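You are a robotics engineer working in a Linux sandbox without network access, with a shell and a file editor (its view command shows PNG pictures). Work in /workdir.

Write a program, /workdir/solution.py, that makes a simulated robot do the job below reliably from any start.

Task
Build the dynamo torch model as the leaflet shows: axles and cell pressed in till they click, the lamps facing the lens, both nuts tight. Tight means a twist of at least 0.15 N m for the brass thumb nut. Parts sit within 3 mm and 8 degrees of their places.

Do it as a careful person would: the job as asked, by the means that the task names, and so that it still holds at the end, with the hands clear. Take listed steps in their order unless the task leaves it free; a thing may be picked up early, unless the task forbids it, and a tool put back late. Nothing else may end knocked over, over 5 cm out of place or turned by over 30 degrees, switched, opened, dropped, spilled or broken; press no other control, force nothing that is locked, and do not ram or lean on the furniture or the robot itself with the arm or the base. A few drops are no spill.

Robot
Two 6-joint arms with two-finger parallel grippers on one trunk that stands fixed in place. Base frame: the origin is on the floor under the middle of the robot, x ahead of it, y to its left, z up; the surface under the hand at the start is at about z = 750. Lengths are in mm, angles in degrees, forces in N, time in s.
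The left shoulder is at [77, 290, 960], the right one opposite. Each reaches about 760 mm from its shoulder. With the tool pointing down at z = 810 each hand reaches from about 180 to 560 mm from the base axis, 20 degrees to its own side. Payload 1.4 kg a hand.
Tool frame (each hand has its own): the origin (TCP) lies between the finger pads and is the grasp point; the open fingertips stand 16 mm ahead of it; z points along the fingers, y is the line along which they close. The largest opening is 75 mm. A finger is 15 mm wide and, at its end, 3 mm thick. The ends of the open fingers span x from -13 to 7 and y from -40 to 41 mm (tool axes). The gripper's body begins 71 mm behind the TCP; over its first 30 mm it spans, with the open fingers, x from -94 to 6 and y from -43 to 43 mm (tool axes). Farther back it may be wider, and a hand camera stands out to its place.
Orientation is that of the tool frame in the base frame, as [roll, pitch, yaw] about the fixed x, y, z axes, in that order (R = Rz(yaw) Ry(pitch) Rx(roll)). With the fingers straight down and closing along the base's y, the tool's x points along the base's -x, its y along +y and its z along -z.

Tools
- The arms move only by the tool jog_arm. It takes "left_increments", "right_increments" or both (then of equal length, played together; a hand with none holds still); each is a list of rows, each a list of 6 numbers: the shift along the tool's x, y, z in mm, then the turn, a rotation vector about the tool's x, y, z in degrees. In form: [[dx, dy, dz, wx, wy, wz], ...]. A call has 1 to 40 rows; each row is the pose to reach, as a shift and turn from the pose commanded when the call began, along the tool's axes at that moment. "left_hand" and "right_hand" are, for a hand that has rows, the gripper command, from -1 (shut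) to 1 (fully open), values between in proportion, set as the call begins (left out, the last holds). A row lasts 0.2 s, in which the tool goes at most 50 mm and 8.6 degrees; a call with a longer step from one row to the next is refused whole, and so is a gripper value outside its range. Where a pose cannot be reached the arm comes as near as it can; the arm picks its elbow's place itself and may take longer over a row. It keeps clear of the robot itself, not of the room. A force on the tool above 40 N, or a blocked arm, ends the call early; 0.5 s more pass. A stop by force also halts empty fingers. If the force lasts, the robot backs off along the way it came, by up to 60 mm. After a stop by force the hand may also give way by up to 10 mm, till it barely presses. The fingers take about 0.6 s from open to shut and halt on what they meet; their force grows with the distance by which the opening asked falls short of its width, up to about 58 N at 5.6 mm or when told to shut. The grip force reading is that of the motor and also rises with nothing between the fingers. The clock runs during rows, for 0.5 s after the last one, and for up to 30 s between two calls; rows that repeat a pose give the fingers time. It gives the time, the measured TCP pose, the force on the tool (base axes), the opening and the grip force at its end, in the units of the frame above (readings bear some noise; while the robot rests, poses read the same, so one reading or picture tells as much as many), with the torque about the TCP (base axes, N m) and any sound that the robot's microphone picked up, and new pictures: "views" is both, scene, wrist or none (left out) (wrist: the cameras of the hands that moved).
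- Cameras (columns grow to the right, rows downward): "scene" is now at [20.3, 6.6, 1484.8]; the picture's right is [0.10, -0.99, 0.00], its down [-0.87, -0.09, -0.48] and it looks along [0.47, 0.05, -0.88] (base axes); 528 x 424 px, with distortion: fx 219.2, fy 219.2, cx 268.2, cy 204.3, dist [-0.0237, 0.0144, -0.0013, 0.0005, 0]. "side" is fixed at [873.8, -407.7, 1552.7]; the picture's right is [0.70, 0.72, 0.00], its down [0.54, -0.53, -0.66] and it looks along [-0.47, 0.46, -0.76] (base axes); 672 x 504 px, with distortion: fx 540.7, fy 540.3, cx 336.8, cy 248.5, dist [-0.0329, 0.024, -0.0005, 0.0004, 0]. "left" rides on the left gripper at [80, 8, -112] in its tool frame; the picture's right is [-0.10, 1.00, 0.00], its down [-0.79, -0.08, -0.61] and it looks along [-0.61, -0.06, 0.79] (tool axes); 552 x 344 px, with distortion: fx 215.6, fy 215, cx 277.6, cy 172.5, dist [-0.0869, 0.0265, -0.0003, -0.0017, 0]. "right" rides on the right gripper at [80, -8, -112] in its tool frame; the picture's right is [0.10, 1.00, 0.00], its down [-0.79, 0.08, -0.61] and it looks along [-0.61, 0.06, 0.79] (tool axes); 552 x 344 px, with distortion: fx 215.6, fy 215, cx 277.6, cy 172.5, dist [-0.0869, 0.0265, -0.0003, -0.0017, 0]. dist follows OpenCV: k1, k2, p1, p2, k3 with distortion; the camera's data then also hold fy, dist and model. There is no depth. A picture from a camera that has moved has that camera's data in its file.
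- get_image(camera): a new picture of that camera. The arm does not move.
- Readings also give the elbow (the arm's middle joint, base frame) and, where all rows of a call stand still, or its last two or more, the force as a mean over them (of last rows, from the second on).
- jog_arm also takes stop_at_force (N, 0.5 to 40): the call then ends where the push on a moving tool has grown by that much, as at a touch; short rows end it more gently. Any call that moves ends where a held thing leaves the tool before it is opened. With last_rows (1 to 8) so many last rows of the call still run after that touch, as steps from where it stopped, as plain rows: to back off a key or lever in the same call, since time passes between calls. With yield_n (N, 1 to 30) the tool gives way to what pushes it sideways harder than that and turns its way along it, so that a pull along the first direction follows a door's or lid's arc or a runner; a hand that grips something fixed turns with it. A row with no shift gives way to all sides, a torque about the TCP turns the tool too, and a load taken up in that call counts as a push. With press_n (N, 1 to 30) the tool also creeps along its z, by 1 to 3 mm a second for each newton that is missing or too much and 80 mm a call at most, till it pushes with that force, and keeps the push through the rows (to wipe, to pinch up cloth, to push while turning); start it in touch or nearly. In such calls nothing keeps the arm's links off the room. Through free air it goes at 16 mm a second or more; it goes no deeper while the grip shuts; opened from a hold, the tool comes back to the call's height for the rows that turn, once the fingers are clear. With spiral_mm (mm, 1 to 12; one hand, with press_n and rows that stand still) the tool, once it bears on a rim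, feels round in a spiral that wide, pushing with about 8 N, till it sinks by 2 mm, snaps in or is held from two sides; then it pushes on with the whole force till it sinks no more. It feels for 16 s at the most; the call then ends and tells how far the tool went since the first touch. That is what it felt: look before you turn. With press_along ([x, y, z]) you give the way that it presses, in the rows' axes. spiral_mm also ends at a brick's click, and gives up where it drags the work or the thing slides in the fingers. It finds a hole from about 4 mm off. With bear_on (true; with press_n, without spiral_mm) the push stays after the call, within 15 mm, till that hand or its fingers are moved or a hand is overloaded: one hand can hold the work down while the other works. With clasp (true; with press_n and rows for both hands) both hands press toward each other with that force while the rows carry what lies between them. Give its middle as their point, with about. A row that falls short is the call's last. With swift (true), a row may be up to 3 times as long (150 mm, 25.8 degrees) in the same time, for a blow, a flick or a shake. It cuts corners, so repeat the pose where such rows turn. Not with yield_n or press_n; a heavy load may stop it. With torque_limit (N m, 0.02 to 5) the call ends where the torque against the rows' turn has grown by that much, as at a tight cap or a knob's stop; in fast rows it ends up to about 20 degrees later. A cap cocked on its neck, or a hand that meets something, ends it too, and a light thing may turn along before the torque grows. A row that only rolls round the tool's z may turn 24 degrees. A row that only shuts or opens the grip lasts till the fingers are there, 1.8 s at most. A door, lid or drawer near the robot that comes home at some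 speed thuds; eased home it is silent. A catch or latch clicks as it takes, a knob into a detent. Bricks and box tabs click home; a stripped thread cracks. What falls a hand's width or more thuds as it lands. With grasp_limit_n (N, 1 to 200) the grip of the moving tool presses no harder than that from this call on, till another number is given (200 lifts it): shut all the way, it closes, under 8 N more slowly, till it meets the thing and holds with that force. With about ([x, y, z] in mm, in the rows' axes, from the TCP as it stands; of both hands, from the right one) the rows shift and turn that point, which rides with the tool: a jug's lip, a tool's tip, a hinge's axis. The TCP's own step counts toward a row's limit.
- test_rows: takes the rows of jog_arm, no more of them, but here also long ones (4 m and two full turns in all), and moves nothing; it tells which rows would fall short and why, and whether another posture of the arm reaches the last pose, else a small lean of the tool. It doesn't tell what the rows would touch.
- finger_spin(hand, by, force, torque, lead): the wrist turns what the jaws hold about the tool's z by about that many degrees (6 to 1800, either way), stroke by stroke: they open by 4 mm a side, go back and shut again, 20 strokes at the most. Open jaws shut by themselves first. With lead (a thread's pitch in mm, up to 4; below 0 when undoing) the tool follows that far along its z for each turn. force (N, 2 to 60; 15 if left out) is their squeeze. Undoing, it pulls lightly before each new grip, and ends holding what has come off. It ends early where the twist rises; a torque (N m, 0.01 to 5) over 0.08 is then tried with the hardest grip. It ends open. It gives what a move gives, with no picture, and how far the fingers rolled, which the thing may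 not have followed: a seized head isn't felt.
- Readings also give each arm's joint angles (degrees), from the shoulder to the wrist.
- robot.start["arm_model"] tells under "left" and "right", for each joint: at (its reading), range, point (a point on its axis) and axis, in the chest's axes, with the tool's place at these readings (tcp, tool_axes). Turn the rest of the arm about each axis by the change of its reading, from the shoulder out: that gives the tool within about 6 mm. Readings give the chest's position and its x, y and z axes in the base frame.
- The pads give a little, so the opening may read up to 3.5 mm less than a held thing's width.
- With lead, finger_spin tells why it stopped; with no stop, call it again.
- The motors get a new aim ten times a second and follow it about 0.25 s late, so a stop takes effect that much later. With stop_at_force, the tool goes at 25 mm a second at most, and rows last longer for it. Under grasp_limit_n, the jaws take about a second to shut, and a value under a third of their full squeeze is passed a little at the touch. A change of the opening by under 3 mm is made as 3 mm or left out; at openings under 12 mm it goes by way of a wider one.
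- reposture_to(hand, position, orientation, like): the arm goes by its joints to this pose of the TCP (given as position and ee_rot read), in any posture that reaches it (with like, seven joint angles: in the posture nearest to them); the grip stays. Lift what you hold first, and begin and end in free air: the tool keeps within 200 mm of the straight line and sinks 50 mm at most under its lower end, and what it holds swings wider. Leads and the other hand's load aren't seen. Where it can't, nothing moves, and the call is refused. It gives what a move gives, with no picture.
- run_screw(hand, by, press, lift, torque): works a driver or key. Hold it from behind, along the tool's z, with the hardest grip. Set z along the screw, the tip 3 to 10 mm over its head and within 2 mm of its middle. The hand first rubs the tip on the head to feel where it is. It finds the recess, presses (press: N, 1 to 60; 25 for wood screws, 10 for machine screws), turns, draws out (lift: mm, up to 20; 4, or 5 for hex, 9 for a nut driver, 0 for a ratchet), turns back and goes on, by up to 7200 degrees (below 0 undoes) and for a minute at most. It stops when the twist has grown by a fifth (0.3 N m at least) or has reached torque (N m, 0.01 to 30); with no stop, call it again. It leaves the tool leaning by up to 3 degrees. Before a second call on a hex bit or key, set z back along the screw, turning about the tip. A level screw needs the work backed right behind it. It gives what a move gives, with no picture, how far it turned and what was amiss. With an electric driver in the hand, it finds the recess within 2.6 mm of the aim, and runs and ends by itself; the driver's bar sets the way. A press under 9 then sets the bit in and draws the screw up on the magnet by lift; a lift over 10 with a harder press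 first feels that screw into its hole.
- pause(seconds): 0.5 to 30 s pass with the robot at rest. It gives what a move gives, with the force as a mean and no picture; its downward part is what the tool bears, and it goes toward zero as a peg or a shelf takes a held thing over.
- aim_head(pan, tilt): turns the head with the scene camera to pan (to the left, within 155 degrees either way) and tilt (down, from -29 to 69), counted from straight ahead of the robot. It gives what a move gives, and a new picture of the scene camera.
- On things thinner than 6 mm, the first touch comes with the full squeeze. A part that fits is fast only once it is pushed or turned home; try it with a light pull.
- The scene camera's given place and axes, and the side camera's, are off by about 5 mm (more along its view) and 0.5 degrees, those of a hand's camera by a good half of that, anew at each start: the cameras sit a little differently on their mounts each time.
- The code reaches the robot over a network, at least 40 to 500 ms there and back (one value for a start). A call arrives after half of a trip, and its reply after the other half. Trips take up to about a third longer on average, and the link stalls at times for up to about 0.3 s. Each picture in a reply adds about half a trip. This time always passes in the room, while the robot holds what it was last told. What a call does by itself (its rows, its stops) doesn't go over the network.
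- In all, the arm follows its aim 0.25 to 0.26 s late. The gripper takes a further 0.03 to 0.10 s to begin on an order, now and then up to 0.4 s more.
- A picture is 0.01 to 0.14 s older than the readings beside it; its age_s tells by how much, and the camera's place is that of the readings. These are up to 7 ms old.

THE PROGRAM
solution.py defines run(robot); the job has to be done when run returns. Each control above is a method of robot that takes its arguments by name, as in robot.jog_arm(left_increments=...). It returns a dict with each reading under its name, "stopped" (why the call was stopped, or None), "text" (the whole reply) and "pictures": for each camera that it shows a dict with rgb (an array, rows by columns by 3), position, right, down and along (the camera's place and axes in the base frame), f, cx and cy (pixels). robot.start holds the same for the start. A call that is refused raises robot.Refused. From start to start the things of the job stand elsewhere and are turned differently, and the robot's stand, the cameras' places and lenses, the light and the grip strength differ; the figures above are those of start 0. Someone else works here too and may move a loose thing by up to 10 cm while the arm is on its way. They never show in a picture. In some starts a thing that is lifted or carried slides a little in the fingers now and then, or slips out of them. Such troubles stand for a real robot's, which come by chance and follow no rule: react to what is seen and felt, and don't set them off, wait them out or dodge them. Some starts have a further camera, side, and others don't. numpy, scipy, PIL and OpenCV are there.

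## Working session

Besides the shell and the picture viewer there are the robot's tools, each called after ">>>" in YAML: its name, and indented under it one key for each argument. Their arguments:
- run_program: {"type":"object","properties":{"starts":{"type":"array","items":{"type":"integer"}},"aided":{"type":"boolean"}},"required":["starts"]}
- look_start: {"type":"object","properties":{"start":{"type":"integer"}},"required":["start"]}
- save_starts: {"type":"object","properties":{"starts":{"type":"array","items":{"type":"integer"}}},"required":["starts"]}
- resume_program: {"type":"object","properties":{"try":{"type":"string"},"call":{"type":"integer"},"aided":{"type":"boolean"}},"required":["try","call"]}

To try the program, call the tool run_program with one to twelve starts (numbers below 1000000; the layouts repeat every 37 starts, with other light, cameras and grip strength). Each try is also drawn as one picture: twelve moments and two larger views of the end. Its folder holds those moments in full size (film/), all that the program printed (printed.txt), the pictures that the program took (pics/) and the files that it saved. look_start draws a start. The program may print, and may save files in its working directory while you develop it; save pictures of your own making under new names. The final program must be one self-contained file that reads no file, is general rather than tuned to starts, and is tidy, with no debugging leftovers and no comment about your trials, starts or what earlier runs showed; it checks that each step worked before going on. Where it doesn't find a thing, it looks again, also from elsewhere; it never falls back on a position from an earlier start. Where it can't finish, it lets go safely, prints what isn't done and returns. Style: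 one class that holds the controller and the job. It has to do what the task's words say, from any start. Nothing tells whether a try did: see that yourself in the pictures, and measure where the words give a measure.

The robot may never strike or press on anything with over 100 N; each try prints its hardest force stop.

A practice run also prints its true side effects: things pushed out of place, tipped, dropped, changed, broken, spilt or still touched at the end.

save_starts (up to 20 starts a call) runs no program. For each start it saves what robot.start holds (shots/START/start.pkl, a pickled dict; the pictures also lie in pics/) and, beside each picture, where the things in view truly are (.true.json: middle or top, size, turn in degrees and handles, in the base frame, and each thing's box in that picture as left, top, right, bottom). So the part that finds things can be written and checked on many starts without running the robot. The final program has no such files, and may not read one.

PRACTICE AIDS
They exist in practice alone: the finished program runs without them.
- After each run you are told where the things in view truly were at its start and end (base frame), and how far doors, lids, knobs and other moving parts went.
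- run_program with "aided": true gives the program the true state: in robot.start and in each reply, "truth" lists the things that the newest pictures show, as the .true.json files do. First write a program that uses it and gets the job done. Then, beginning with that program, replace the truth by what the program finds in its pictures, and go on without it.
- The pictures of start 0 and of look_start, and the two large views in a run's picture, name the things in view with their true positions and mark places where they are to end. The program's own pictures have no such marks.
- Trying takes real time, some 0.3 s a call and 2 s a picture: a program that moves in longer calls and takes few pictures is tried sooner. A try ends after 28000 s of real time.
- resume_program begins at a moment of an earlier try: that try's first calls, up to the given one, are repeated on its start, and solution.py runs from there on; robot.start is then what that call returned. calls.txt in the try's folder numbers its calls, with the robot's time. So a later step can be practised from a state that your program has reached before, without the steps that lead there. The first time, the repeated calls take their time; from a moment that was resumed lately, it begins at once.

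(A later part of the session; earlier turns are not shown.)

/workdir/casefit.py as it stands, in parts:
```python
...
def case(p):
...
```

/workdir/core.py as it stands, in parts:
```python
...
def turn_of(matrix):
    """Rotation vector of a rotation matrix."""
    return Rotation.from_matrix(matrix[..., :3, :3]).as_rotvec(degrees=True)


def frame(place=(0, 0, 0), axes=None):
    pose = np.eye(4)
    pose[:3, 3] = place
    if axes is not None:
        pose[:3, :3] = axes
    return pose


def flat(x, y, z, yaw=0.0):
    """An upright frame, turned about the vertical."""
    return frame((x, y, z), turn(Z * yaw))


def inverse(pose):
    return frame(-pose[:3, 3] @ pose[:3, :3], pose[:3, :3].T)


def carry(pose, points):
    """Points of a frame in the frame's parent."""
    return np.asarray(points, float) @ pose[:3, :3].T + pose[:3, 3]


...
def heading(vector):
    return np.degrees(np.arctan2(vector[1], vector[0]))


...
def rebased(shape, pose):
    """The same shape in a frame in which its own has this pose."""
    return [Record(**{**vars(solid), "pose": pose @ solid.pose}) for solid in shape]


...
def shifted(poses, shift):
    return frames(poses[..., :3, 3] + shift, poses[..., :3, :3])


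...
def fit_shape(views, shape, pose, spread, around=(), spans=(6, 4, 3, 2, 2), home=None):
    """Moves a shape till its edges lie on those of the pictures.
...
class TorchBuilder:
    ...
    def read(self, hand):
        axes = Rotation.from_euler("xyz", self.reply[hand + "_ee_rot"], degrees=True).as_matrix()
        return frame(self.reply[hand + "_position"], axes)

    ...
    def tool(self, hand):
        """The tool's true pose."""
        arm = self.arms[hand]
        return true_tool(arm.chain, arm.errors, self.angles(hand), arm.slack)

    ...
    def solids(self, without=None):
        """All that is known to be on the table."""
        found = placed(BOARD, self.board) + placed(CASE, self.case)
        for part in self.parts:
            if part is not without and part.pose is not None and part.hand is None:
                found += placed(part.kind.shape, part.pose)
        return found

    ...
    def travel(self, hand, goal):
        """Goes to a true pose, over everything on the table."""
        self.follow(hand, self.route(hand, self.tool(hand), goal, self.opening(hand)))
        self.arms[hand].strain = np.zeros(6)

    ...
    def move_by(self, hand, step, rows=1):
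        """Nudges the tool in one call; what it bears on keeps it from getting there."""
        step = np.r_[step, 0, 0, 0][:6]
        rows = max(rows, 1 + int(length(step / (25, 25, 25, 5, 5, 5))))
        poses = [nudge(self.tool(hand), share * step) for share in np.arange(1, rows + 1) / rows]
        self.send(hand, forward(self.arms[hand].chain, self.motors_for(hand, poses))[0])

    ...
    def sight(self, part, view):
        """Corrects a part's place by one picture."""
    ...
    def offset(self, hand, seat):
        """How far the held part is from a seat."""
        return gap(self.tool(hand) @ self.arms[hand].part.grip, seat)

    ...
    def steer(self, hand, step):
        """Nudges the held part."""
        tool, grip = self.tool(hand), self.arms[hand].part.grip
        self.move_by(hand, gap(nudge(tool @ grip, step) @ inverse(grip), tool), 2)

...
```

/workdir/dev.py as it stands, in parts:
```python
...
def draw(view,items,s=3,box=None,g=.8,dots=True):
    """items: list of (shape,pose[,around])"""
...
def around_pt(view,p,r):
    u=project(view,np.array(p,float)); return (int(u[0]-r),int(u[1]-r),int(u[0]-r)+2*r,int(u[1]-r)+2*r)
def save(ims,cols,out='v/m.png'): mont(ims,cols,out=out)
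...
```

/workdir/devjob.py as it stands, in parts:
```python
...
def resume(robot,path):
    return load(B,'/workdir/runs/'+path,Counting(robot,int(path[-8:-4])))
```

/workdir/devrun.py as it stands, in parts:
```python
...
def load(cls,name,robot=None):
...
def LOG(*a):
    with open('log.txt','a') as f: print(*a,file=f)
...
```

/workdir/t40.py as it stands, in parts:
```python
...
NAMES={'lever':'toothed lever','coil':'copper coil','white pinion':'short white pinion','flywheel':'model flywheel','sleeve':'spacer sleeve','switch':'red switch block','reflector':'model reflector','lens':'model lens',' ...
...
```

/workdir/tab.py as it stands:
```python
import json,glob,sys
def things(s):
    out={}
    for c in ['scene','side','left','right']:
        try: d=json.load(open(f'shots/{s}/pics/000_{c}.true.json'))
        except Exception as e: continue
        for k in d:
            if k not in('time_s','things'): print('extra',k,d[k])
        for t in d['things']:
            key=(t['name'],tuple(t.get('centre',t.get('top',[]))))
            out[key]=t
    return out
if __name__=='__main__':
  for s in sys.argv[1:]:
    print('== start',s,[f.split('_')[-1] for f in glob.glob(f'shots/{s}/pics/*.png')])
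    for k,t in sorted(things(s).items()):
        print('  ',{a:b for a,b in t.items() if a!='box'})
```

```bash
cd /workdir && cat src/i_stock.py src/j_job.py src/z_note.py; echo ------; cat devjob.py devrun.py dev.py ed.py build.py solution.py t56.py
```

```text
    # ------------------------------------------------------------ finding the parts

    def ground(self):
        """The height of what loose parts can lie on."""
        return height_map(placed(BOARD[:1], self.board) + placed(CASE[:2], self.case))

    def around(self, part, reach=90):
        return near(self.solids(part), carry(part.pose, part.kind.middle), part.kind.radius + reach)

    def take_stock(self, views):
        """Finds every part: first those that wait in holders, then the loose ones."""
        for kind, holder in HOLDERS:
            pose = self.board @ holder
            middle = carry(pose, kind.middle)
            fit = refine(nearest_views(views, middle, 4), kind, pose, near(self.solids(), middle, kind.radius + 90),
                         (2, 2, 0.3, 1, 1, 1))
            self.note("holder", kind=kind, fit=fit, pose=pose)
            if fit.merit > DOUBTFUL:
                self.missing(kind)[0].pose = fit.pose
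        self.map_room()
        self.locate(views)
        self.map_room()
        for part in self.parts:
            if part.pose is not None and not part.plain:
                part.pose = self.inspect(part.kind, part.pose, part).pose

    def missing(self, kind=None):
        return [part for part in self.parts if part.pose is None and (kind is None or part.kind is kind)]

    def locate(self, views):
        """Looks for the missing parts in the pictures, and takes a closer look at what is in doubt."""
        ground, furniture = self.ground(), self.furniture()
        grid = carry(self.board, make_grid((15, 8), (219, 450), 3))
        grid[..., 2] = height_at(ground, grid)
        strange, colour = evidence(views, self.solids() + furniture + placed([TABLE], self.board), grid)
        strange *= height_at(height_map(furniture[:-1]), grid) <= TABLE_TOP
        for kind in SEARCH_ORDER:
            for part in self.missing(kind):
                taken = height_map([solid for other in self.parts if other.pose is not None and other.hand is None
                                    for solid in placed(other.kind.shape, other.pose)])
                fits = []
                for place in likely_places(kind, strange * (height_at(taken, grid, 9) <= TABLE_TOP), colour, grid, 6):
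                    fits.append(recognise(views, kind, place, self.solids(), ground))
                    if fits[-1].merit > SURE:
                        break
                fits.sort(key=lambda fit: -fit.merit)
                self.note("found", kind=kind, fits=fits)
                for fit in fits[:3]:
                    if 0.2 < fit.merit <= SURE:
                        fit = self.inspect(kind, fit.pose)
                    if fit.merit > DOUBTFUL:
                        part.pose, part.plain = fit.pose, fit.level and fit.lead > 1
                        break

    def inspect(self, kind, pose, part=None):
        """The fit of a part in close pictures, taken by the nearer hand."""
        middle, views = carry(pose, kind.middle), []
        hand = min(HANDS, key=lambda h: length(self.arms[h].chain.points[0] - middle))
        around = near(self.solids(part), middle, kind.radius + 90)
        self.make_way(hand)
        for _ in range(3):
            faces = pose[:3, :3] @ kind.marks[0].normal if kind.marks else None
            for distance in (195, 230, 270, 320):
                view = self.look_at(hand, middle, distance, views, faces, around)
                if view is not None:
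                    views.append(view)
                    break
        ground = self.ground()
        fit = measure(views, kind, pose, around, ground)
        if fit.merit < SURE:
            place = np.r_[middle[:2], height_at(ground, middle)]
            fit = max(fit, recognise(views, kind, place, around, ground), key=lambda f: f.merit)
        self.note("inspected", kind=kind, fit=fit, views=views, around=around)
        return fit

    def make_way(self, hand):
        """Parks the other arm."""
        for other in HANDS:
            if other != hand and length(gap(self.park_pose(other), self.tool(other))[:3]) > 30:
                self.travel(other, self.park_pose(other))

    # ------------------------------------------------------------ handling parts

    def plan(self, step):
        """The best way to bring a part to a step's seat: the part, the hand, and the poses of tool and part."""
        kind, grips, ways = step.kind, grips_of(step.kind), []
        seats = variants_of(kind, self.case @ step.seat)
        for part in self.parts:
            if part.kind is kind and part.step is None and part.pose is not None:
                self.map_room(part)
                starts = variants_of(kind, part.pose)
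                for hand, arm in self.arms.items():
                    take = rate_grips(arm, self.maps, kind, starts, 50)
                    put = rate_grips(arm, self.maps, kind, seats, step.travel + 15)
                    merits = take.max(0) + grips.merits + put.max(0)
                    best = merits.argmax()
                    ways.append(Record(merit=merits[best], part=part, hand=hand, width=grips.widths[best],
                                       tool=starts[take[:, best].argmax()] @ grips.poses[best],
                                       start=starts[take[:, best].argmax()], end=seats[put[:, best].argmax()]))
        way = max(ways, key=lambda w: w.merit)
        self.note("plan", way=way)
        if way.merit == -np.inf:
            raise Setback(f"no way to take the {kind.name}")
        return way

    def sight(self, part, view):
        """Corrects a part's place by one picture."""
        kind, around = part.kind, self.around(part)
        offsets = make_grid((0, 0), (9, 9), 1.5).reshape(-1, 3)
        scores = scan([view], kind.shape, part.pose, offsets, around, 1.5) - 0.008 * length(offsets)
        pose = shifted(part.pose, offsets[scores.argmax()])
        fit = refine([view], kind, pose, around, (3, 3, 0.01, 0.01, 0.01, 5), (3, 2, 2))
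        self.note("sight", part=part, fit=fit, view=view, around=around)
        part.pose = fit.pose if fit.merit > 0.4 else None
        if part.pose is None:
            raise Setback(f"the {kind.name} is no longer there")

    def pick(self, way):
        """Takes a part and lifts it."""
        hand, part = way.hand, way.part
        arm, grip, part.pose = self.arms[hand], inverse(way.tool) @ way.start, way.start
        self.map_room()
        self.make_way(hand)
        self.set_jaws(hand, way.width + JAW_ROOM)
        tips = carry(way.tool, hand_points(way.width)[0])[:, 2].min()
        self.travel(hand, shifted(way.tool, Z * (carry(part.pose, part.kind.points)[:, 2].max() - tips + 18)))
        self.sight(part, self.look(hand))
        tool = part.pose @ inverse(grip)
        above = tool + np.outer(np.r_[Z, 0], np.r_[0, 0, 0, self.tool(hand)[2, 3] - tool[2, 3] - 12])
        self.glide(hand, above)
        self.settle(hand, above, 1.2, 5)
        self.glide(hand, tool, stop_at_force=25)
        self.settle(hand, tool)
        slip = gap(inverse(self.tool(hand)) @ part.pose, grip) * (1, 0, 1, 0, 1, 0)
        self.set_jaws(hand, 0)
        self.note("closed", way=way)
        if not -4 < self.opening(hand) - way.width < 2:
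            raise Setback(f"the {part.kind.name} was not caught")
        arm.part, part.hand, part.grip, part.width = part, hand, nudge(grip, slip), way.width
        self.map_room()
        self.rise(hand, 25)

    def check_grip(self, hand, view):
        """Measures how the part sits in the fingers."""
        part, tool = self.arms[hand].part, self.tool(hand)
        if self.opening(hand) < part.width - 4:
            raise Setback(f"the {part.kind.name} slipped out of the fingers")
        pinch = tool @ frame((0, 0, 10))
        axes = np.kron(np.eye(2), tool[:3, :3])
        spread = axes @ np.diag(np.array([1.5, 0.5, 0.3, 0.3, 0.5, 0.5]) ** 2) @ axes.T
        shape, view.solids = rebased(part.kind.shape, inverse(pinch) @ tool @ part.grip), []
        fit = fit_shape([view], shape, pinch, spread, self.solids(), (5, 3, 2, 2))
        self.note("grip", fit=fit, view=view, shape=shape, change=inverse(pinch) @ fit.pose)
        part.grip = inverse(tool) @ fit.pose @ inverse(pinch) @ tool @ part.grip
        view.solids = placed(part.kind.shape, tool @ part.grip)

    def check_case(self, view):
        """Corrects the case's pose by one picture."""
        level = flat(*self.case[:2, 3], BOARD_TOP, heading(self.case[:, 0]))
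        fitted = [part for part in self.parts if part.step is not None]
        shape = CASE + [solid for part in fitted for solid in rebased(part.kind.shape, inverse(self.case) @ part.pose)]
        fit = fit_shape([view], shape, level, (4, 4, 1, 0.2, 0.2, 2), placed(BOARD, self.board), (6, 4, 3, 2, 2))
        self.note("case", fit=fit, view=view, shape=shape, change=gap(fit.pose, self.case))
        if fit.share < 0.35:
            raise Setback("the case is no longer there")
        for part in fitted:
            part.pose = fit.pose @ inverse(self.case) @ part.pose
        self.case = fit.pose

    def check_lean(self, hand, axle):
        """Measures how an axle leans, as it can rock in its socket; returns the shift of its top."""
        views = []
        for _ in range(2):
            view = self.look_at(hand, carry(axle.pose, 54 * Z), 185, views, around=self.around(axle))
            if view is not None:
                before = self.case
                self.check_case(view)
                for earlier in views:
                    move_view(earlier, self.case @ inverse(before))
                views.append(view)
        upright, around = self.case @ axle.step.seat, self.around(axle)
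        offsets = make_grid((0, 0), (10, 10), 1).reshape(-1, 3)
        scores = scan(views, AXLE_END, upright, offsets, around, 1.3) - 0.012 * length(offsets)
        guess = nudge(upright, np.r_[0, 0, 0, np.degrees(np.cross(Z, offsets[scores.argmax()]) / 50)])
        fit = fit_shape(views, AXLE.shape, guess, (0.3, 0.3, 0.01, 2, 2, 0.01), around, (2, 2, 2))
        self.note("lean", fit=fit, views=views, around=around, axle=axle)
        axle.pose = fit.pose
        return (carry(axle.pose, 54 * Z) - carry(upright, 54 * Z)) * (1, 1, 0)

    def offset(self, hand, seat):
        """How far the held part is from a seat."""
        return gap(self.tool(hand) @ self.arms[hand].part.grip, seat)

    def sink(self, hand, seat, level):
        """Lowers the held part past a level over its seat, or till it lands with a few newtons; returns where it is."""
        arm = self.arms[hand]
        while True:
            before = self.offset(hand, seat)
            if before[2] < level - 3:
                return before
            free = arm.strain[2] > -5
            way = np.clip(before[2] - level + 2.5, 2.5, 7 if free else 3)
            self.steer(hand, -way * np.r_[Z, 0, 0, 0] - 0.3 * free * before * (1, 1, 0, 1, 1, 1))
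            after = self.offset(hand, seat)
            if before[2] - after[2] < 0.5 and arm.strain[2] < (-5 if abs(after[2] - level) < 1.5 else -9):
                self.note("landed", offset=after, force=self.reply[hand + "_wrist_force"], strain=arm.strain)
                return after

    def steer(self, hand, step):
        """Nudges the held part."""
        tool, grip = self.tool(hand), self.arms[hand].part.grip
        self.move_by(hand, gap(nudge(tool @ grip, step) @ inverse(grip), tool), 2)

    def correct_grip(self, hand, height):
        """The held part has landed higher than it should: the camera took it for nearer than it is."""
        arm, tool = self.arms[hand], self.tool(hand)
        sight = unit((tool @ arm.part.grip)[:3, 3] - (tool @ arm.mount)[:3, 3])
        shift = -height * (sight * sight[2] + 0.1 * Z) / (sight[2] ** 2 + 0.1)
        arm.part.grip = inverse(tool) @ shifted(tool @ arm.part.grip, shift)

    def engage(self, hand, seat, lean, step):
        """Feels for the way in: where the held part lands on the rim, it is lifted and tried at the likeliest place."""
        part, places = self.arms[hand].part, make_grid((0, 0), (3.5, 3.5), 0.25).reshape(-1, 3)
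        chance = np.exp(-length(places) ** 2 / 1.5) + 0.08 * np.exp(-length(places) ** 2 / 10)
        catches = np.exp(-(length(places[:, None] - places) / 1.0) ** 4)
        drift, rim = np.zeros(3), shifted(seat, lean + step.travel * Z)
        for count in range(8):
            aim = places[np.argmax(catches @ chance)]
            self.settle(hand, shifted(rim, aim - drift + 3 * Z) @ inverse(part.grip), 0.6, 1.5, 5)
            start = self.offset(hand, rim)
            landing = self.sink(hand, shifted(rim, aim), 0)
            drift += ((self.offset(hand, rim) - start)[:3] * (1, 1, 0) - drift) / (count + 2)
            if landing[2] < -2.5:
                self.note("engaged", offset=self.offset(hand, rim), count=count)
                landing = self.sink(hand, seat, 0) - step.travel * np.r_[Z, 0, 0, 0]
                if landing[2] < -min(7, 0.5 * step.travel) or step.click:
                    return True
            if landing[2] > 7:
                break
            self.correct_grip(hand, landing[2])
            chance *= 1 - 0.8 * np.exp(-(length((places - self.offset(hand, rim)[:3])[:, :2]) / 1.0) ** 4)
            self.ease(hand, 7)
        return False

    def click_in(self, hand, seat):
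        """Pushes the held part down, ever harder, till it clicks."""
        start = self.reply[hand + "_wrist_force"][2] + 1.2 * self.arms[hand].strain[2]
        for _ in range(16):
            if self.clicked or self.reply[hand + "_wrist_force"][2] > 33:
                break
            self.steer(hand, -3 * np.r_[Z, 0, 0, 0] - 0.3 * self.offset(hand, seat) * (1, 1, 0, 1, 1, 1))
            self.note("landed", offset=self.offset(hand, seat), force=self.reply[hand + "_wrist_force"], strain=self.arms[hand].strain)

    def insert(self, way, step):
        """Brings the held part over its seat and presses it home."""
        hand, part, place = way.hand, way.part, inverse(self.case) @ way.end
        axles = [other.part for other in self.steps if other.kind is AXLE and other.part is not None
                 and length(gap(other.seat, step.seat)[:2]) < 1]
        for _ in range(4):
            lean = sum(self.check_lean(hand, axle) for axle in axles) + 0 * Z
            self.travel(hand, shifted(self.case @ place @ inverse(part.grip), (step.travel + 10) * Z))
            view = self.look(hand)
            self.check_grip(hand, view)
            self.check_case(view)
            seat = self.case @ place
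            self.clicked = False
            if self.engage(hand, seat, lean, step):
                break
            self.ease(hand, 10)
        else:
            raise Setback("no way in")
        if step.click:
            self.click_in(hand, seat)
        self.note("pressed", miss=self.offset(hand, seat))
        if self.offset(hand, seat)[2] > 4:
            raise Setback("stuck")
        self.ease(hand)
        for axle in axles:
            axle.pose = self.case @ axle.step.seat
        self.set_jaws(hand, way.width + 8)
        part.pose, part.step, step.part, part.hand, self.arms[hand].part = seat, step, part, None, None
        self.map_room()
        self.rise(hand, 45)
        view = self.look(hand)
        self.check_case(view)
        fit = refine([view], part.kind, part.pose, self.around(part), (0.5, 0.5, 6, 1, 1, 2))
        self.note("verify", part=part, fit=fit, view=view, around=self.around(part))
    def note(self, what, **facts):
        pass
------
exec(open('/workdir/devrun.py').read())
exec(open('/workdir/dev.py').read().split('from mont import mont')[1].split('def save')[0])
class Counting:
    def __init__(s,robot,n=0): s.r=robot; s.n=n; s.start=robot.start; s.Refused=robot.Refused
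    def __getattr__(s,k):
        def call(**a):
            out=getattr(s.r,k)(**a); s.n+=1
            if k in('finger_spin',) or out.get('stopped') or 'press_n' in a or 'heard' in out['text'] or 'reach' in out['text']:
                LOG('   #%d %s t%.0f'%(s.n,k,out['t']),{x:y for x,y in a.items() if 'incr' not in x and x!='press_along'},'|',' / '.join(l for l in out['text'].split('\n') if not l.startswith(('left_','right_','chest','head','t:')) and 'joints allow' not in l))
            return out
        return call
class B(TorchBuilder):
    def shot(s,name,view,items,p,r=70):
        rr=int(r*215/length(view.pose[:3,3]-p)); im=draw(view,items,120/rr,around_pt(view,p,rr))
        cv2.putText(im,'%d %s'%(s.robot.n,name),(2,12),0,.45,(0,0,255)); os.makedirs('dbg',exist_ok=True); cv2.imwrite('dbg/%04d_%s.png'%(s.robot.n,name.replace(' ','_')),im)
    def note(s,what,**f):
        f=Record(**f); n='#%d'%s.robot.n
        if what=='found': LOG('found',f.kind.name,[round(float(x.merit),2) for x in f.fits],f.fits and desc(f.kind,f.fits[0]))
        elif what=='inspected':
            LOG('  inspected',f.kind.name,desc(f.kind,f.fit)); v=f.views[0]; s.shot('insp '+f.kind.name,v,[(f.kind.shape,f.fit.pose,f.around)],carry(f.fit.pose,f.kind.middle),f.kind.radius+12)
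        elif what=='plan':
            w=f.way; t2=w.end@inverse(w.start)@w.tool; LOG(n,'PLAN',w.part.kind.name,w.hand,'merit %.1f w%.0f'%(w.merit,w.width),'pitch %.0f -> %.0f'%(angle_between(w.tool[:3,2],-Z),angle_between(t2[:3,2],-Z)),'tcp in part',carry(inverse(w.start),w.tool[:3,3]).round())
        elif what=='engaged': LOG('    ENGAGED',f.count,f.offset.round(1))
        elif what=='lean':
            top=carry(f.fit.pose,54*Z); T=[t for t in s.reply.get('truth',[]) if 'axle' in t['name'] and length(np.array(t['centre'][:2])-top[:2])<25]
            LOG('  ',n,'lean %.2f'%f.fit.share,(top-carry(s.case@f.axle.step.seat,54*Z))[:2],'tilt %.1f'%angle_between(f.fit.pose[:3,2],Z),[t.get('tilt',0) for t in T])
            for k,v in enumerate(f.views): s.shot('lean%d'%k,v,[(AXLE.shape,f.fit.pose,f.around)],top-15*Z,25)
        elif what=='landed': LOG('    landed',f.offset.round(1),f.force[2],'s%.0f'%f.strain[2])
        elif what=='sight' or what=='verify':
            LOG('  ',n,what,'m%.2f'%f.fit.merit,gap(f.fit.pose,f.part.pose)); s.shot(what+' '+f.part.kind.name,f.view,[(f.part.kind.shape,f.fit.pose,f.around)],carry(f.fit.pose,f.part.kind.middle),f.part.kind.radius+15)
        elif what=='closed': LOG('  ',n,'closed',s.opening(f.way.hand),s.reply[f.way.hand+'_grasp_force'])
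        elif what=='grip': LOG('  ',n,'grip %.2f n%.0f'%(f.fit.share,f.fit.count),gap(f.change,np.eye(4))); s.shot('grip',f.view,[(f.shape,f.fit.pose,s.solids())],f.fit.pose[:3,3],55)
        elif what=='case':
            (f.fit.share<.6 or length(f.change)>2) and LOG('  ',n,'case %.2f'%f.fit.share,f.change)
            h=min(HANDS,key=lambda h:length(s.tool(h)[:3,3]-f.view.pose[:3,3])); os.makedirs('dbg',exist_ok=True); dump(s,'dbg/c%04d.pkl'%s.robot.n,views=[slim(Record(**{**vars(f.view),'solids':[]}))],fitted=f.fit.pose,hand=h)
        elif what=='pressed': LOG('  ',n,'pressed',f.miss)
def begin(robot):
    b=B(Counting(robot))
    for hand, arm in b.arms.items(): b.follow(hand, np.linspace(b.angles(hand), backward(arm.chain, b.park_pose(hand)), 40))
    views=b.get_bearings(); LOG(len(views),'views'); dump(b,'state.pkl',views=[slim(v) for v in views])
    b.take_stock(views); dump(b,'s%04d.pkl'%b.robot.n); LOG('stock',b.robot.n,[p.kind.name for p in b.missing()])
    return b
def resume(robot,path):
    return load(B,'/workdir/runs/'+path,Counting(robot,int(path[-8:-4])))
"""dev harness: runs src/*.py with logging"""
import glob,pickle,time,os,sys,traceback
import numpy as np,cv2
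cv2.setNumThreads(1)
np.set_printoptions(precision=2,suppress=True,linewidth=170)
exec(open('/workdir/build.py').read()); exec(compile(build(),'/workdir/core.py','exec'))
def slim(v):
    d=dict(vars(v)); d['rgb']=np.clip(d['rgb'],0,255).astype(np.uint8); d['hidden']=None if d['hidden'] is None else np.packbits(d['hidden'],axis=1); return d
def fat(d):
    v=Record(**d); v.gain=d.get('gain',np.ones(3,np.float32)); v.hidden=None if v.hidden is None else np.unpackbits(v.hidden,axis=1)[:,:v.rgb.shape[1]]>0; return v
KINDS={k.name:k for k in SEARCH_ORDER}
def dump(b,name,**extra):
    d={k:v for k,v in vars(b).items() if k not in('robot','maps','reply','log','note','send')}
    d['parts']=[{**vars(p),'kind':p.kind.name,'step':None if p.step is None else [s is p.step for s in b.steps].index(True)} for p in b.parts]
    d['steps']=None
    d['arms']={h:{**vars(a),'part':None if a.part is None else [p is a.part for p in b.parts].index(True)} for h,a in b.arms.items()}
    d['reply']={k:v for k,v in b.reply.items() if k!='pictures'}
    d.update(extra); pickle.dump(d,open(name,'wb'))
def load(cls,name,robot=None):
    d=pickle.load(open(name,'rb')); b=cls.__new__(cls); vars(b).update(d); b.robot=robot
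    if robot is not None: b.reply=robot.start
    b.steps=[step(*e) for e in LEAFLET]
    b.parts=[Record(**{**p,'kind':KINDS[p['kind']],'step':None if p['step'] is None else b.steps[p['step']]}) for p in d['parts']]
    b.arms={h:Record(**{**a,'part':None if a['part'] is None else b.parts[a['part']]}) for h,a in d['arms'].items()}
    b.clicked=False
    for a in b.arms.values(): vars(a).setdefault('strain',np.zeros(6))
    for p in b.parts:
        if p.step is not None: p.step.part=p
    if 'views' in d: b.views=[fat(v) for v in d['views']]
    b.map_room(); return b
def LOG(*a):
    with open('log.txt','a') as f: print(*a,file=f)
def desc(k,f): return 'm%.2f %s t%.0f %s%s'%(f.merit,carry(f.pose,k.middle).round(),np.degrees(np.arccos(np.clip(f.pose[2,2],-1,1))),'flat' if getattr(f,'level',0) else '','' if not np.isfinite(getattr(f,'lead',np.inf)) else ' lead %.1f'%f.lead)
import glob,pickle,json,sys,time,copy
import numpy as np,cv2
np.set_printoptions(precision=2,suppress=True,linewidth=170)
exec(open('/workdir/build.py').read()); exec(compile(build(),'/workdir/core.py','exec'))
from mont import mont
def draw(view,items,s=3,box=None,g=.8,dots=True):
    """items: list of (shape,pose[,around])"""
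    H,W=view.rgb.shape[:2]; x0,y0,x1,y1=box or (0,0,W,H)
    M=np.array([[s,0,-x0*s],[0,s,-y0*s]],float)
    im=cv2.warpAffine(np.ascontiguousarray((255*(np.clip(view.rgb[:,:,::-1],0,255)/255)**g).astype(np.uint8)),M,(int((x1-x0)*s),int((y1-y0)*s)),flags=cv2.INTER_CUBIC)
    for k,it in enumerate(items):
        e=find_edges(view,*it,most=5000)
        for u in project(view,carry(it[1],e.points)):
            cv2.circle(im,(int((u[0]-x0)*s*16),int((u[1]-y0)*s*16)),12 if s>2 else 6,[(0,255,255),(255,0,255),(0,255,0),(0,0,255)][k%4],-1,cv2.LINE_AA,4)
    return im
def around_pt(view,p,r):
    u=project(view,np.array(p,float)); return (int(u[0]-r),int(u[1]-r),int(u[0]-r)+2*r,int(u[1]-r)+2*r)
def save(ims,cols,out='v/m.png'): mont(ims,cols,out=out)
def fat(d):
    v=Record(**d); v.gain=d.get('gain',np.ones(3,np.float32)); v.hidden=None if v.hidden is None else np.unpackbits(v.hidden,axis=1)[:,:v.rgb.shape[1]]>0; return v
def survey(run):
    d=Record(**pickle.load(open(f'runs/{run}/survey.pkl','rb'))); d.views=[fat(v) for v in d.views]; d.scene=fat(d.scene)
    if run[:3]=='012':
        for v in d.views: v.pose[2,3]+=2.4
    return d
def best_views(views,p,n=3):
    p=np.array(p,float); V=[v for v in views if in_sight(v,project(v,p+np.array([[15,15,0],[-15,15,0],[15,-15,0],[-15,-15,0]])),4).all()]
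    return sorted(V,key=lambda v:length(v.pose[:3,3]-p))[:n]
def ortho(v,mid,reach,cell,z):
    g=make_grid(mid,reach,cell)+Z*z; u=project(v,g); im=sample(v,u)*in_sight(v,u,0)[...,None]
    return np.ascontiguousarray(np.clip(im[::-1,::-1,::-1],0,255).astype(np.uint8))

def gridded(v,pose,x0,x1,y0,y1,z,s=6,step=10):
    xs=np.arange(x0,x1,1/s); ys=np.arange(y1,y0,-1/s); P=carry(pose,np.stack(np.broadcast_arrays(xs[None],ys[:,None],float(z)),-1))
    im=cv2.remap(v.rgb,project(v,P).astype(np.float32),None,cv2.INTER_CUBIC); im=np.ascontiguousarray((255*(np.clip(im[...,::-1],0,255)/255)**.8).astype(np.uint8))
    for x in range(int(np.ceil(x0/step))*step,x1,step):
        for y in range(int(np.ceil(y0/step))*step,y1,step): cv2.drawMarker(im,(int((x-x0)*s),int((y1-y)*s)),(255,0,0) if x and y else (0,0,255),0,5)
        if x%(2*step)==0: cv2.putText(im,str(x),(int((x-x0)*s)-8,10),0,.35,(255,0,0))
    for y in range(int(np.ceil(y0/step))*step,y1,step): cv2.putText(im,str(y),(0,int((y1-y)*s)+3),0,.35,(255,0,0))
    return im
RUNS=sorted(glob.glob('runs/01[3]_start*/survey.pkl'),key=lambda f:int(f.split('start')[1].split('/')[0])); RUNS=[f.split('/')[1] for f in RUNS]+['012_start6','012_start9','012_start32']
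def sub(f,a,b):
    f='/workdir/src/'+f; s=open(f).read(); assert s.count(a)==1,(f,a,s.count(a)); open(f,'w').write(s.replace(a,b))
def between(f,a,b,new):
    f='/workdir/src/'+f; s=open(f).read(); i=s.index(a); j=s.index(b,i) if b else len(s); open(f,'w').write(s[:i]+new+s[j:])
import glob,os
def build():
    text=''.join(open(f).read() for f in sorted(glob.glob('/workdir/src/*.py')))
    if not os.path.exists('/workdir/core.py') or open('/workdir/core.py').read()!=text:
        tmp='/workdir/core.%d.tmp'%os.getpid(); open(tmp,'w').write(text); os.replace(tmp,'/workdir/core.py')
    return text
import os; os.environ['OPENBLAS_NUM_THREADS']='1'
exec(open('/workdir/devjob.py').read())
def run(robot):
    b=resume(robot,'030_start2/s0628.pkl')
    for st in b.steps[10:17]:
        way=b.plan(st); b.pick(way); dump(b,'s%04d.pkl'%b.robot.n); b.insert(way,st); dump(b,'s%04d.pkl'%b.robot.n)
from t40 import *
ims=[]
for f in sys.argv[2:]:
    b=load(B,f); v=b.views[0]; p=b.arms[b.hand].part; T=b.tool(b.hand)
    shape=CASE+[s for q in b.parts if q.step is not None for s in rebased(q.kind.shape,inverse(b.case)@q.pose)]
    it=[(shape,b.fitted,placed(p.kind.shape,T@p.grip) if p else [])]+([(p.kind.shape,T@p.grip)] if p else [])
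    r=int(sys.argv[1]); im=draw(v,it,220/r,around_pt(v,carry(T,(0,0,30)),r)); cv2.putText(im,f[-9:-4],(2,12),0,.45,(0,0,255)); ims.append(im)
save(ims,3)
```

```bash
cd /workdir && cat runs/031_start2/log.txt | head -90; ls runs/031_start2 runs/031_start2/dbg; cat t40.py
```

```text
#628 PLAN cell left merit 6.5 w22 pitch 0 -> 0 tcp in part [-0.  0. 22.]
   #631 sight m0.92 [ 1.59  0.35  0.    0.   -0.    0.  ]
   #635 closed 20.6 53.8
   #638 grip 0.31 n24 [ 0.44 -0.02 -0.   -0.01  0.    0.  ]
   #638 case 0.60 [-0.27  0.95 -1.2  -0.26  0.03 -0.19]
    ENGAGED 0 [-0.2 -0.5 -3.4 -0.1  0.1  0.1]
    landed [-0.1 -0.2  3.5 -0.   0.   0.2] 9.6 s-11
    landed [ 0.1  0.2  2.1  0.1 -0.   0.3] 9.0 s-12
    landed [ 0.4  0.4  1.6  0.1 -0.2  0.3] 11.2 s-15
    landed [ 0.4  0.5  0.8  0.2 -0.2  0.3] 12.0 s-17
   #654 jog_arm t921 {} | heard: snap
    landed [ 0.4  0.6 -1.5  0.2 -0.4  0.3] 14.5 s-18
   #654 pressed [ 0.42  0.63 -1.47  0.25 -0.36  0.34]
   #658 verify m0.75 [-0.05  0.17  1.66 -0.48  0.18  0.  ]
#658 PLAN lamp board left merit 6.0 w50 pitch 23 -> 23 tcp in part [-2.  0. 34.]
   #661 sight m0.86 [ 1.92  0.52 -0.   -0.   -0.    3.91]
   #668 closed 49.0 53.9
   #671 grip 0.67 n112 [-0.86 -0.39  0.03 -0.12 -0.21  0.55]
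    landed [ 2.8 -1.5 -1.  -0.3 -0.7  0.1] 4.0 s-7
    landed [ 2.5 -1.5  0.3 -0.4 -0.5  0.4] 3.0 s-6
    landed [ 0.3  0.4 -0.5 -0.2 -0.3  0.2] 4.1 s-7
    landed [-0.3 -0.8  0.3 -0.4 -0.3 -0. ] 3.9 s-6
    landed [-0.3 -0.3 -0.  -0.3 -0.5 -0.1] 3.7 s-5
    landed [ 0.1  0.9 -0.7 -0.1  0.1  0.5] 4.0 s-5
    landed [ 0.3 -0.8  0.7 -0.2 -0.5 -0.1] 5.4 s-7
    landed [ 0.5 -0.7 -0.9 -0.2 -0.2  0.6] 6.0 s-9
   #735 grip 0.60 n98 [ 0.68  0.37  0.17 -0.11 -0.4   0.25]
    landed [ 1.6 -1.   0.4 -0.1 -0.4  0. ] 3.4 s-8
    landed [ 0.8 -1.3 -0.4 -0.4 -0.7  0. ] 4.1 s-10
    landed [ 0.1 -0.7 -0.  -0.3 -0.5  0.1] 5.3 s-10
    landed [ 1.2 -0.8  0.6 -0.2 -0.4  0.1] 3.7 s-10
    landed [ 0.5 -0.6 -0.3 -0.2 -0.5 -0.1] 3.4 s-8
    landed [-0.7  0.   0.1 -0.3 -0.4  0. ] 3.8 s-9
    landed [ 0.7  0.5 -0.7  0.1  0.1  0.3] 3.4 s-10
    landed [ 1.1 -0.6  0.6 -0.2 -0.5 -0. ] 3.1 s-9
   #786 grip 0.55 n91 [-0.09 -0.09  0.07 -0.08 -0.17  0.31]
    landed [ 3.1 -1.8  0.4 -0.4 -0.4  0.2] 3.1 s-5
    landed [ 1.7 -1.7 -0.1 -0.3 -0.7 -0.1] 5.5 s-7
    landed [ 2.2 -0.9 -0.  -0.4 -0.5  0.1] 6.7 s-7
    landed [-1.3  0.2  0.  -0.3 -0.4 -0.1] 3.5 s-5
    landed [ 0.5  0.9 -1.1 -0.1 -0.2  0.5] 5.4 s-7
    landed [ 0.2 -0.7  0.9 -0.3 -0.5  0.1] 6.5 s-8
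    landed [ 0.1  1.  -0.7 -0.2 -0.1  0.5] 3.6 s-7
    landed [ 1.3 -1.4  0.9 -0.3 -0.4  0.1] 5.0 s-8
   #846 grip 0.61 n103 [-0.4  -0.23  0.11 -0.11 -0.31  0.44]
    landed [ 1.7 -1.5  0.1 -0.2 -0.3  0.2] 4.1 s-9
    landed [ 0.3  0.1 -0.9 -0.  -0.2  0.1] 1.7 s-7
    landed [ 2.2 -1.7  0.5 -0.4 -0.6  0.1] 4.9 s-10
    landed [-0.8  0.5 -0.8  0.2 -0.1  0. ] 1.4 s-7
    landed [-0.5  1.5 -0.5  0.4 -0.1  0.6] 4.3 s-10
    landed [ 1.  -0.6  1.  -0.4 -0.7  0. ] 3.5 s-9
    landed [-1.   1.4 -1.1  0.3 -0.   0.2] 4.0 s-9
    landed [ 1.7 -1.8  1.2 -0.5 -0.7  0.1] 4.9 s-10
runs/031_start2:
calls.txt
dbg
film
film.png
log.txt
pics
printed.txt
s0636.pkl
s0658.pkl
s0669.pkl
solution.py

runs/031_start2/dbg:
0631_sight_cell.png
0638_grip.png
0658_verify_cell.png
0661_sight_lamp_board.png
0671_grip.png
0735_grip.png
0786_grip.png
0846_grip.png
c0638.pkl
c0658.pkl
c0671.pkl
c0735.pkl
c0786.pkl
c0846.pkl
import os; os.environ['OPENBLAS_NUM_THREADS']='1'
from dev import *
exec(open('devrun.py').read())
from tab import things
NAMES={'lever':'toothed lever','coil':'copper coil','white pinion':'short white pinion','flywheel':'model flywheel','sleeve':'spacer sleeve','switch':'red switch block','reflector':'model reflector','lens':'model lens','cover':'clear cover','axle':'steel axle'}
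def truth(b,st):
    T=things(st%37); tc=[t for k,t in T.items() if 'case' in k[0]][0]; W=b.case@inverse(flat(*tc['centre'][:2],760,tc['yaw']))
    return [(k[0],carry(W,k[1]),t) for k,t in T.items()]
class B(TorchBuilder):
    def inspect(s,kind,pose,part=None):
        m=carry(pose,kind.middle); return measure(nearest_views(s.views,m,3),kind,pose,near(s.solids(part),m,120),s.ground())
    def note(s,what,**f):
        if what=='holder': s.line+=' %s %.2f'%(f['kind'].name[:2],f['fit'].merit)
        if what=='found':
            F=f['fits']; k=f['kind']
            if not F: s.line+=' %s NONE;'%k.name; return
            m=carry(F[0].pose,k.middle); e=[length(m-p) for n,p,_ in s.T if n==NAMES.get(k.name,k.name)]
            s.line+=' %s %.2f%s%s t%.0f;'%(k.name[:3],F[0].merit,'/%.2f'%F[1].merit if len(F)>1 else '','' if not e or min(e)<3.5 else ' E%.0f'%min(e),np.degrees(np.arccos(np.clip(F[0].pose[2,2],-1,1))))+(' L%.1f;'%F[0].lead if k.marks else '')
if __name__=='__main__':
  for st in map(int,sys.argv[1:]):
    t=time.process_time(); b=load(B,f'runs/016_start{st}/state.pkl'); b.line=''; b.T=truth(b,st); [setattr(p,'plain',True) for p in b.parts]; b.take_stock(b.views)
    print(st,b.line,'%.0fs'%(time.process_time()-t),flush=True)
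    dump(b,f'runs/016_start{st}/stock.pkl',views=[slim(v) for v in b.views])
```

```bash
cd /workdir && python t56.py 70 runs/031_start2/dbg/c0671.pkl runs/031_start2/dbg/c0735.pkl runs/031_start2/dbg/c0786.pkl; python - <<'E'
from t40 import *
b=load(B,'runs/031_start2/dbg/c0735.pkl')
for t in b.reply.get('truth',[]): print({k:v for k,v in t.items() if k not in('box',)})
print(b.case, heading(b.case[:,0]))
p=b.arms['left'].part; print(b.tool('left')@p.grip)
E
```

```text
{'name': 'torch model case', 'centre': [355.0, 195.0, 805.0], 'size': [310.0, 156.0, 91.0], 'yaw': -90.0, 'tilt': 0, 'foot_top_z': [760.0, 851.0]}
{'name': 'toothed lever', 'centre': [332.0, 233.0, 791.0], 'size': [129.0, 93.0, 10.0], 'yaw': -91.0, 'tilt': 0, 'foot_top_z': [786.0, 796.0]}
{'name': 'black pinion', 'centre': [372.0, 265.0, 798.0], 'size': [23.0, 23.0, 24.0], 'yaw': -56.0, 'tilt': 0, 'foot_top_z': [786.0, 810.0]}
{'name': 'copper coil', 'centre': [387.0, 213.0, 792.0], 'size': [44.0, 44.0, 11.0], 'yaw': 134.0, 'tilt': 0, 'foot_top_z': [786.0, 797.0]}
{'name': 'model flywheel', 'centre': [388.0, 213.0, 803.0], 'size': [54.0, 54.0, 12.0], 'yaw': 42.0, 'tilt': 0, 'foot_top_z': [797.0, 809.0]}
{'name': 'short white pinion', 'centre': [387.0, 214.0, 816.0], 'size': [23.0, 23.0, 14.0], 'yaw': 47.0, 'tilt': 0, 'foot_top_z': [809.0, 823.0]}
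{'name': 'yellow gear', 'centre': [373.0, 264.0, 819.0], 'size': [83.0, 83.0, 19.0], 'yaw': -151.0, 'tilt': 0, 'foot_top_z': [810.0, 829.0]}
{'name': 'red switch block', 'centre': [332.0, 137.0, 796.0], 'size': [24.0, 14.0, 21.0], 'yaw': 90.0, 'tilt': 0, 'foot_top_z': [786.0, 807.0]}
{'name': 'lamp board', 'centre': [366.0, 104.0, 825.0], 'size': [17.0, 50.0, 40.0], 'yaw': -94.0, 'tilt': 0, 'foot_top_z': [805.0, 845.0]}
{'name': 'model reflector', 'centre': [391.0, -77.0, 778.0], 'size': [20.0, 50.0, 36.0], 'yaw': 161.0, 'tilt': 0, 'foot_top_z': [760.0, 796.0]}
{'name': 'model lens', 'centre': [337.0, -145.0, 780.0], 'size': [5.0, 50.0, 40.0], 'yaw': -90.0, 'tilt': 0, 'foot_top_z': [760.0, 800.0]}
{'name': 'spacer sleeve', 'centre': [339.0, -59.0, 784.0], 'size': [16.0, 16.0, 48.0], 'yaw': 63.0, 'tilt': 0, 'foot_top_z': [760.0, 808.0]}
{'name': 'spacer sleeve', 'centre': [452.0, -75.0, 784.0], 'size': [16.0, 16.0, 48.0], 'yaw': -94.0, 'tilt': 0, 'foot_top_z': [760.0, 808.0]}
{'name': 'clear cover', 'centre': [492.0, 195.0, 776.0], 'size': [220.0, 54.0, 5.0], 'yaw': -90.0, 'tilt': 0, 'foot_top_z': [774.0, 779.0]}
{'name': 'steel axle', 'centre': [372.0, 265.0, 805.0], 'size': [8.0, 8.0, 54.0], 'yaw': 26.0, 'tilt': 0, 'foot_top_z': [778.0, 832.0]}
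{'name': 'steel axle', 'centre': [387.0, 213.0, 805.0], 'size': [8.0, 8.0, 54.0], 'yaw': -30.0, 'tilt': 1, 'foot_top_z': [778.0, 832.0]}
[[ -0.01   1.     0.   361.94]
 [ -1.    -0.01   0.   197.8 ]
 [  0.    -0.     1.   759.85]
 [  0.     0.     0.     1.  ]] -90.382921560919
[[ -0.01   1.     0.   373.53]
 [ -1.    -0.01   0.01 111.88]
 [  0.01  -0.     1.   806.8 ]
 [  0.     0.     0.     1.  ]]
```

View /workdir/v/m.png

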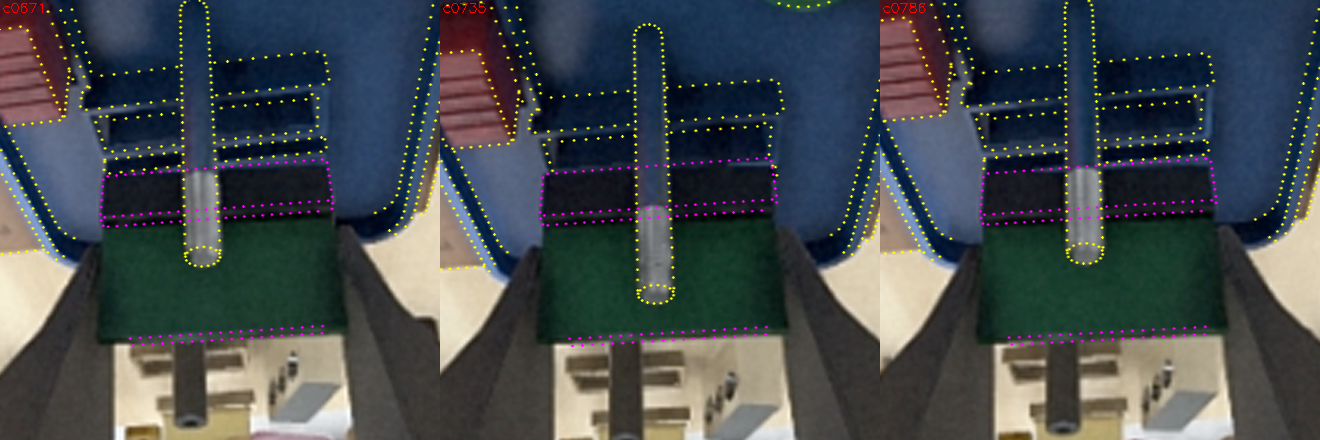

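```bash
cd /workdir && cat > t57.py <<'E'
from t40 import *
ims=[]
for f in sys.argv[1:]:
    b=load(B,f); v=b.views[0]; h=b.hand; p=b.arms[h].part; tool=b.tool(h)
    T={t['name']:t for t in b.reply['truth']}; tc=T['torch model case']; W=b.fitted@inverse(flat(*tc['centre'][:2],760,tc['yaw']))
    t=T[NAMES.get(p.kind.name,p.kind.name)]
    print('truth',carry(W,t['centre']),t['yaw']+heading(W[:,0]),t['tilt'])
    for sp in ([1.5,.5,.3,.3,.5,.5],[1.5,.5,.3,1,1,4],[2,1,1,2,2,4],[3,1,3,4,4,4]):
        pinch=tool@frame((0,0,10)); axes=np.kron(np.eye(2),tool[:3,:3]); spread=axes@np.diag(np.array(sp)**2.)@axes.T
        shape=rebased(p.kind.shape,inverse(pinch)@tool@p.grip)
        fit=fit_shape([v],shape,pinch,spread,b.solids(),(5,3,3,2,2))
        P=fit.pose@inverse(pinch)@tool@p.grip
        print('  ',sp,'%.2f'%fit.share,carry(P,p.kind.middle),turn_of(P@inverse(b.fitted)))
    ims.append(draw(v,[(p.kind.shape,P)],220/60,around_pt(v,carry(tool,(0,0,30)),60)))
save(ims,3)
E
python t57.py runs/031_start2/dbg/c0671.pkl runs/031_start2/dbg/c0735.pkl runs/031_start2/dbg/c0786.pkl
```

```text
truth [374.46 105.72 831.84] -95.38292783338389 1
   [1.5, 0.5, 0.3, 0.3, 0.5, 0.5] 0.71 [374.27 105.75 831.87] [-0.95 -0.99 -1.6 ]
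   [1.5, 0.5, 0.3, 1, 1, 4] 0.75 [374.16 105.68 831.93] [-1.4 -1.1 -2.9]
   [2, 1, 1, 2, 2, 4] 0.73 [374.15 105.72 831.98] [-1.63 -1.06 -3.04]
   [3, 1, 3, 4, 4, 4] 0.75 [374.19 105.86 832.1 ] [-1.79 -0.9  -3.22]
truth [372.59 106.47 825.52] -94.45122081268333 0
   [1.5, 0.5, 0.3, 0.3, 0.5, 0.5] 0.63 [373.55 108.87 826.77] [-0.89 -0.27 -0.21]
   [1.5, 0.5, 0.3, 1, 1, 4] 0.67 [373.32 108.61 826.87] [-2.13 -0.53 -1.43]
   [2, 1, 1, 2, 2, 4] 0.69 [373.07 108.06 826.56] [-2.42 -0.48 -2.02]
   [3, 1, 3, 4, 4, 4] 0.68 [373.01 107.56 826.2 ] [-2.09 -0.28 -2.39]
truth [374.22 104.58 830.87] -94.40138212241968 1
   [1.5, 0.5, 0.3, 0.3, 0.5, 0.5] 0.59 [374.24 105.65 831.68] [-0.62 -0.8  -0.8 ]
   [1.5, 0.5, 0.3, 1, 1, 4] 0.64 [374.09 105.53 831.74] [-1.54 -1.1  -2.37]
   [2, 1, 1, 2, 2, 4] 0.64 [373.8  104.98 831.36] [-1.56 -1.32 -2.05]
   [3, 1, 3, 4, 4, 4] 0.64 [373.8  104.46 830.96] [-1.13 -1.09 -2.32]
```

View /workdir/v/m.png

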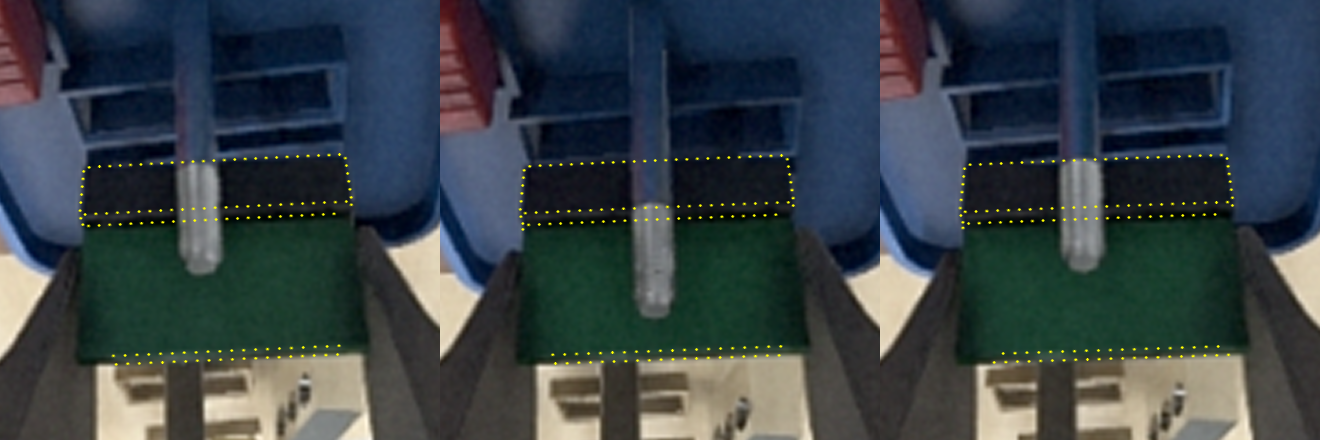

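View /workdir/runs/031_start2/dbg/0661_sight_lamp_board.png

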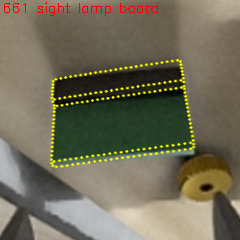

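```bash
cd /workdir && python - <<'E'
from t40 import *
b=load(B,'runs/031_start2/s0658.pkl')
T=things(2)
for k,t in T.items():
    if k[0] in('lamp board','model reflector','model lens','torch model case'): print(k,t['yaw'])
for p in b.parts:
    if p.kind in(LAMP_BOARD,REFLECTOR,LENS,COVER): print(p.kind.name,p.pose[:3,3],heading(p.pose[:,0]))
print(heading(b.case[:,0]))
E
ls runs/031_start2/pics | head
```

```text
('torch model case', (355.0, 195.0, 805.0)) -90.0
('lamp board', (251.0, -16.0, 780.0)) -123.0
('model reflector', (391.0, -77.0, 778.0)) 160.0
('model lens', (337.0, -145.0, 780.0)) -90.0
lamp board [257.19 -10.59 760.  ] -122.77468738486792
reflector [394.21 -76.68 760.73] 159.7845877555138
lens [ 338.47 -144.24  759.93] -90.13694263569312
cover [498.73 196.89 773.7 ] -90.23052502298229
-90.49310676209348
681_left.json
681_left.png
684_left.json
684_left.png
691_left.json
691_left.png
711_left.json
711_left.png
714_left.json
714_left.png
```

```bash
cd /workdir
cat > solution.py <<'E'
import os; os.environ['OPENBLAS_NUM_THREADS']='1'
exec(open('/workdir/devjob.py').read())
def run(robot):
    b=resume(robot,'031_start2/s0669.pkl'); h='left'; st=b.steps[11]; part=b.arms[h].part
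    seat=shifted(b.case@st.seat,(st.travel+25)*Z)
    b.travel(h,shifted(seat,10*Z)@inverse(part.grip))
    rng=np.random.default_rng(0)
    for name,step,gain,top in (('a',2.0,.8,8),('b',3,.6,9),('c',1.5,1.0,7),('d',2,.5,8)):
        R=[];n0=b.robot.n
        for k in range(10):
            aim=shifted(seat,np.r_[rng.normal(size=2),0])
            b.move_by(h,gap(shifted(aim,(top+4)*Z)@inverse(part.grip),b.tool(h)))
            tr=[]
            while True:
                o=b.offset(h,aim); tr.append(o[:3])
                if o[2]<0: break
                b.steer(h,-step*np.r_[Z,0,0,0]-gain*o*(1,1,0,1,1,1))
            R.append(o)
            if k<3: LOG(np.array(tr).round(1).tolist())
        R=np.array(R); LOG(name,'calls',(b.robot.n-n0)/10,'mean',R.mean(0),'std',R.std(0),'rms',np.sqrt((R[:,:2]**2).sum(1).mean()))
E
```

```text
(no output)
```

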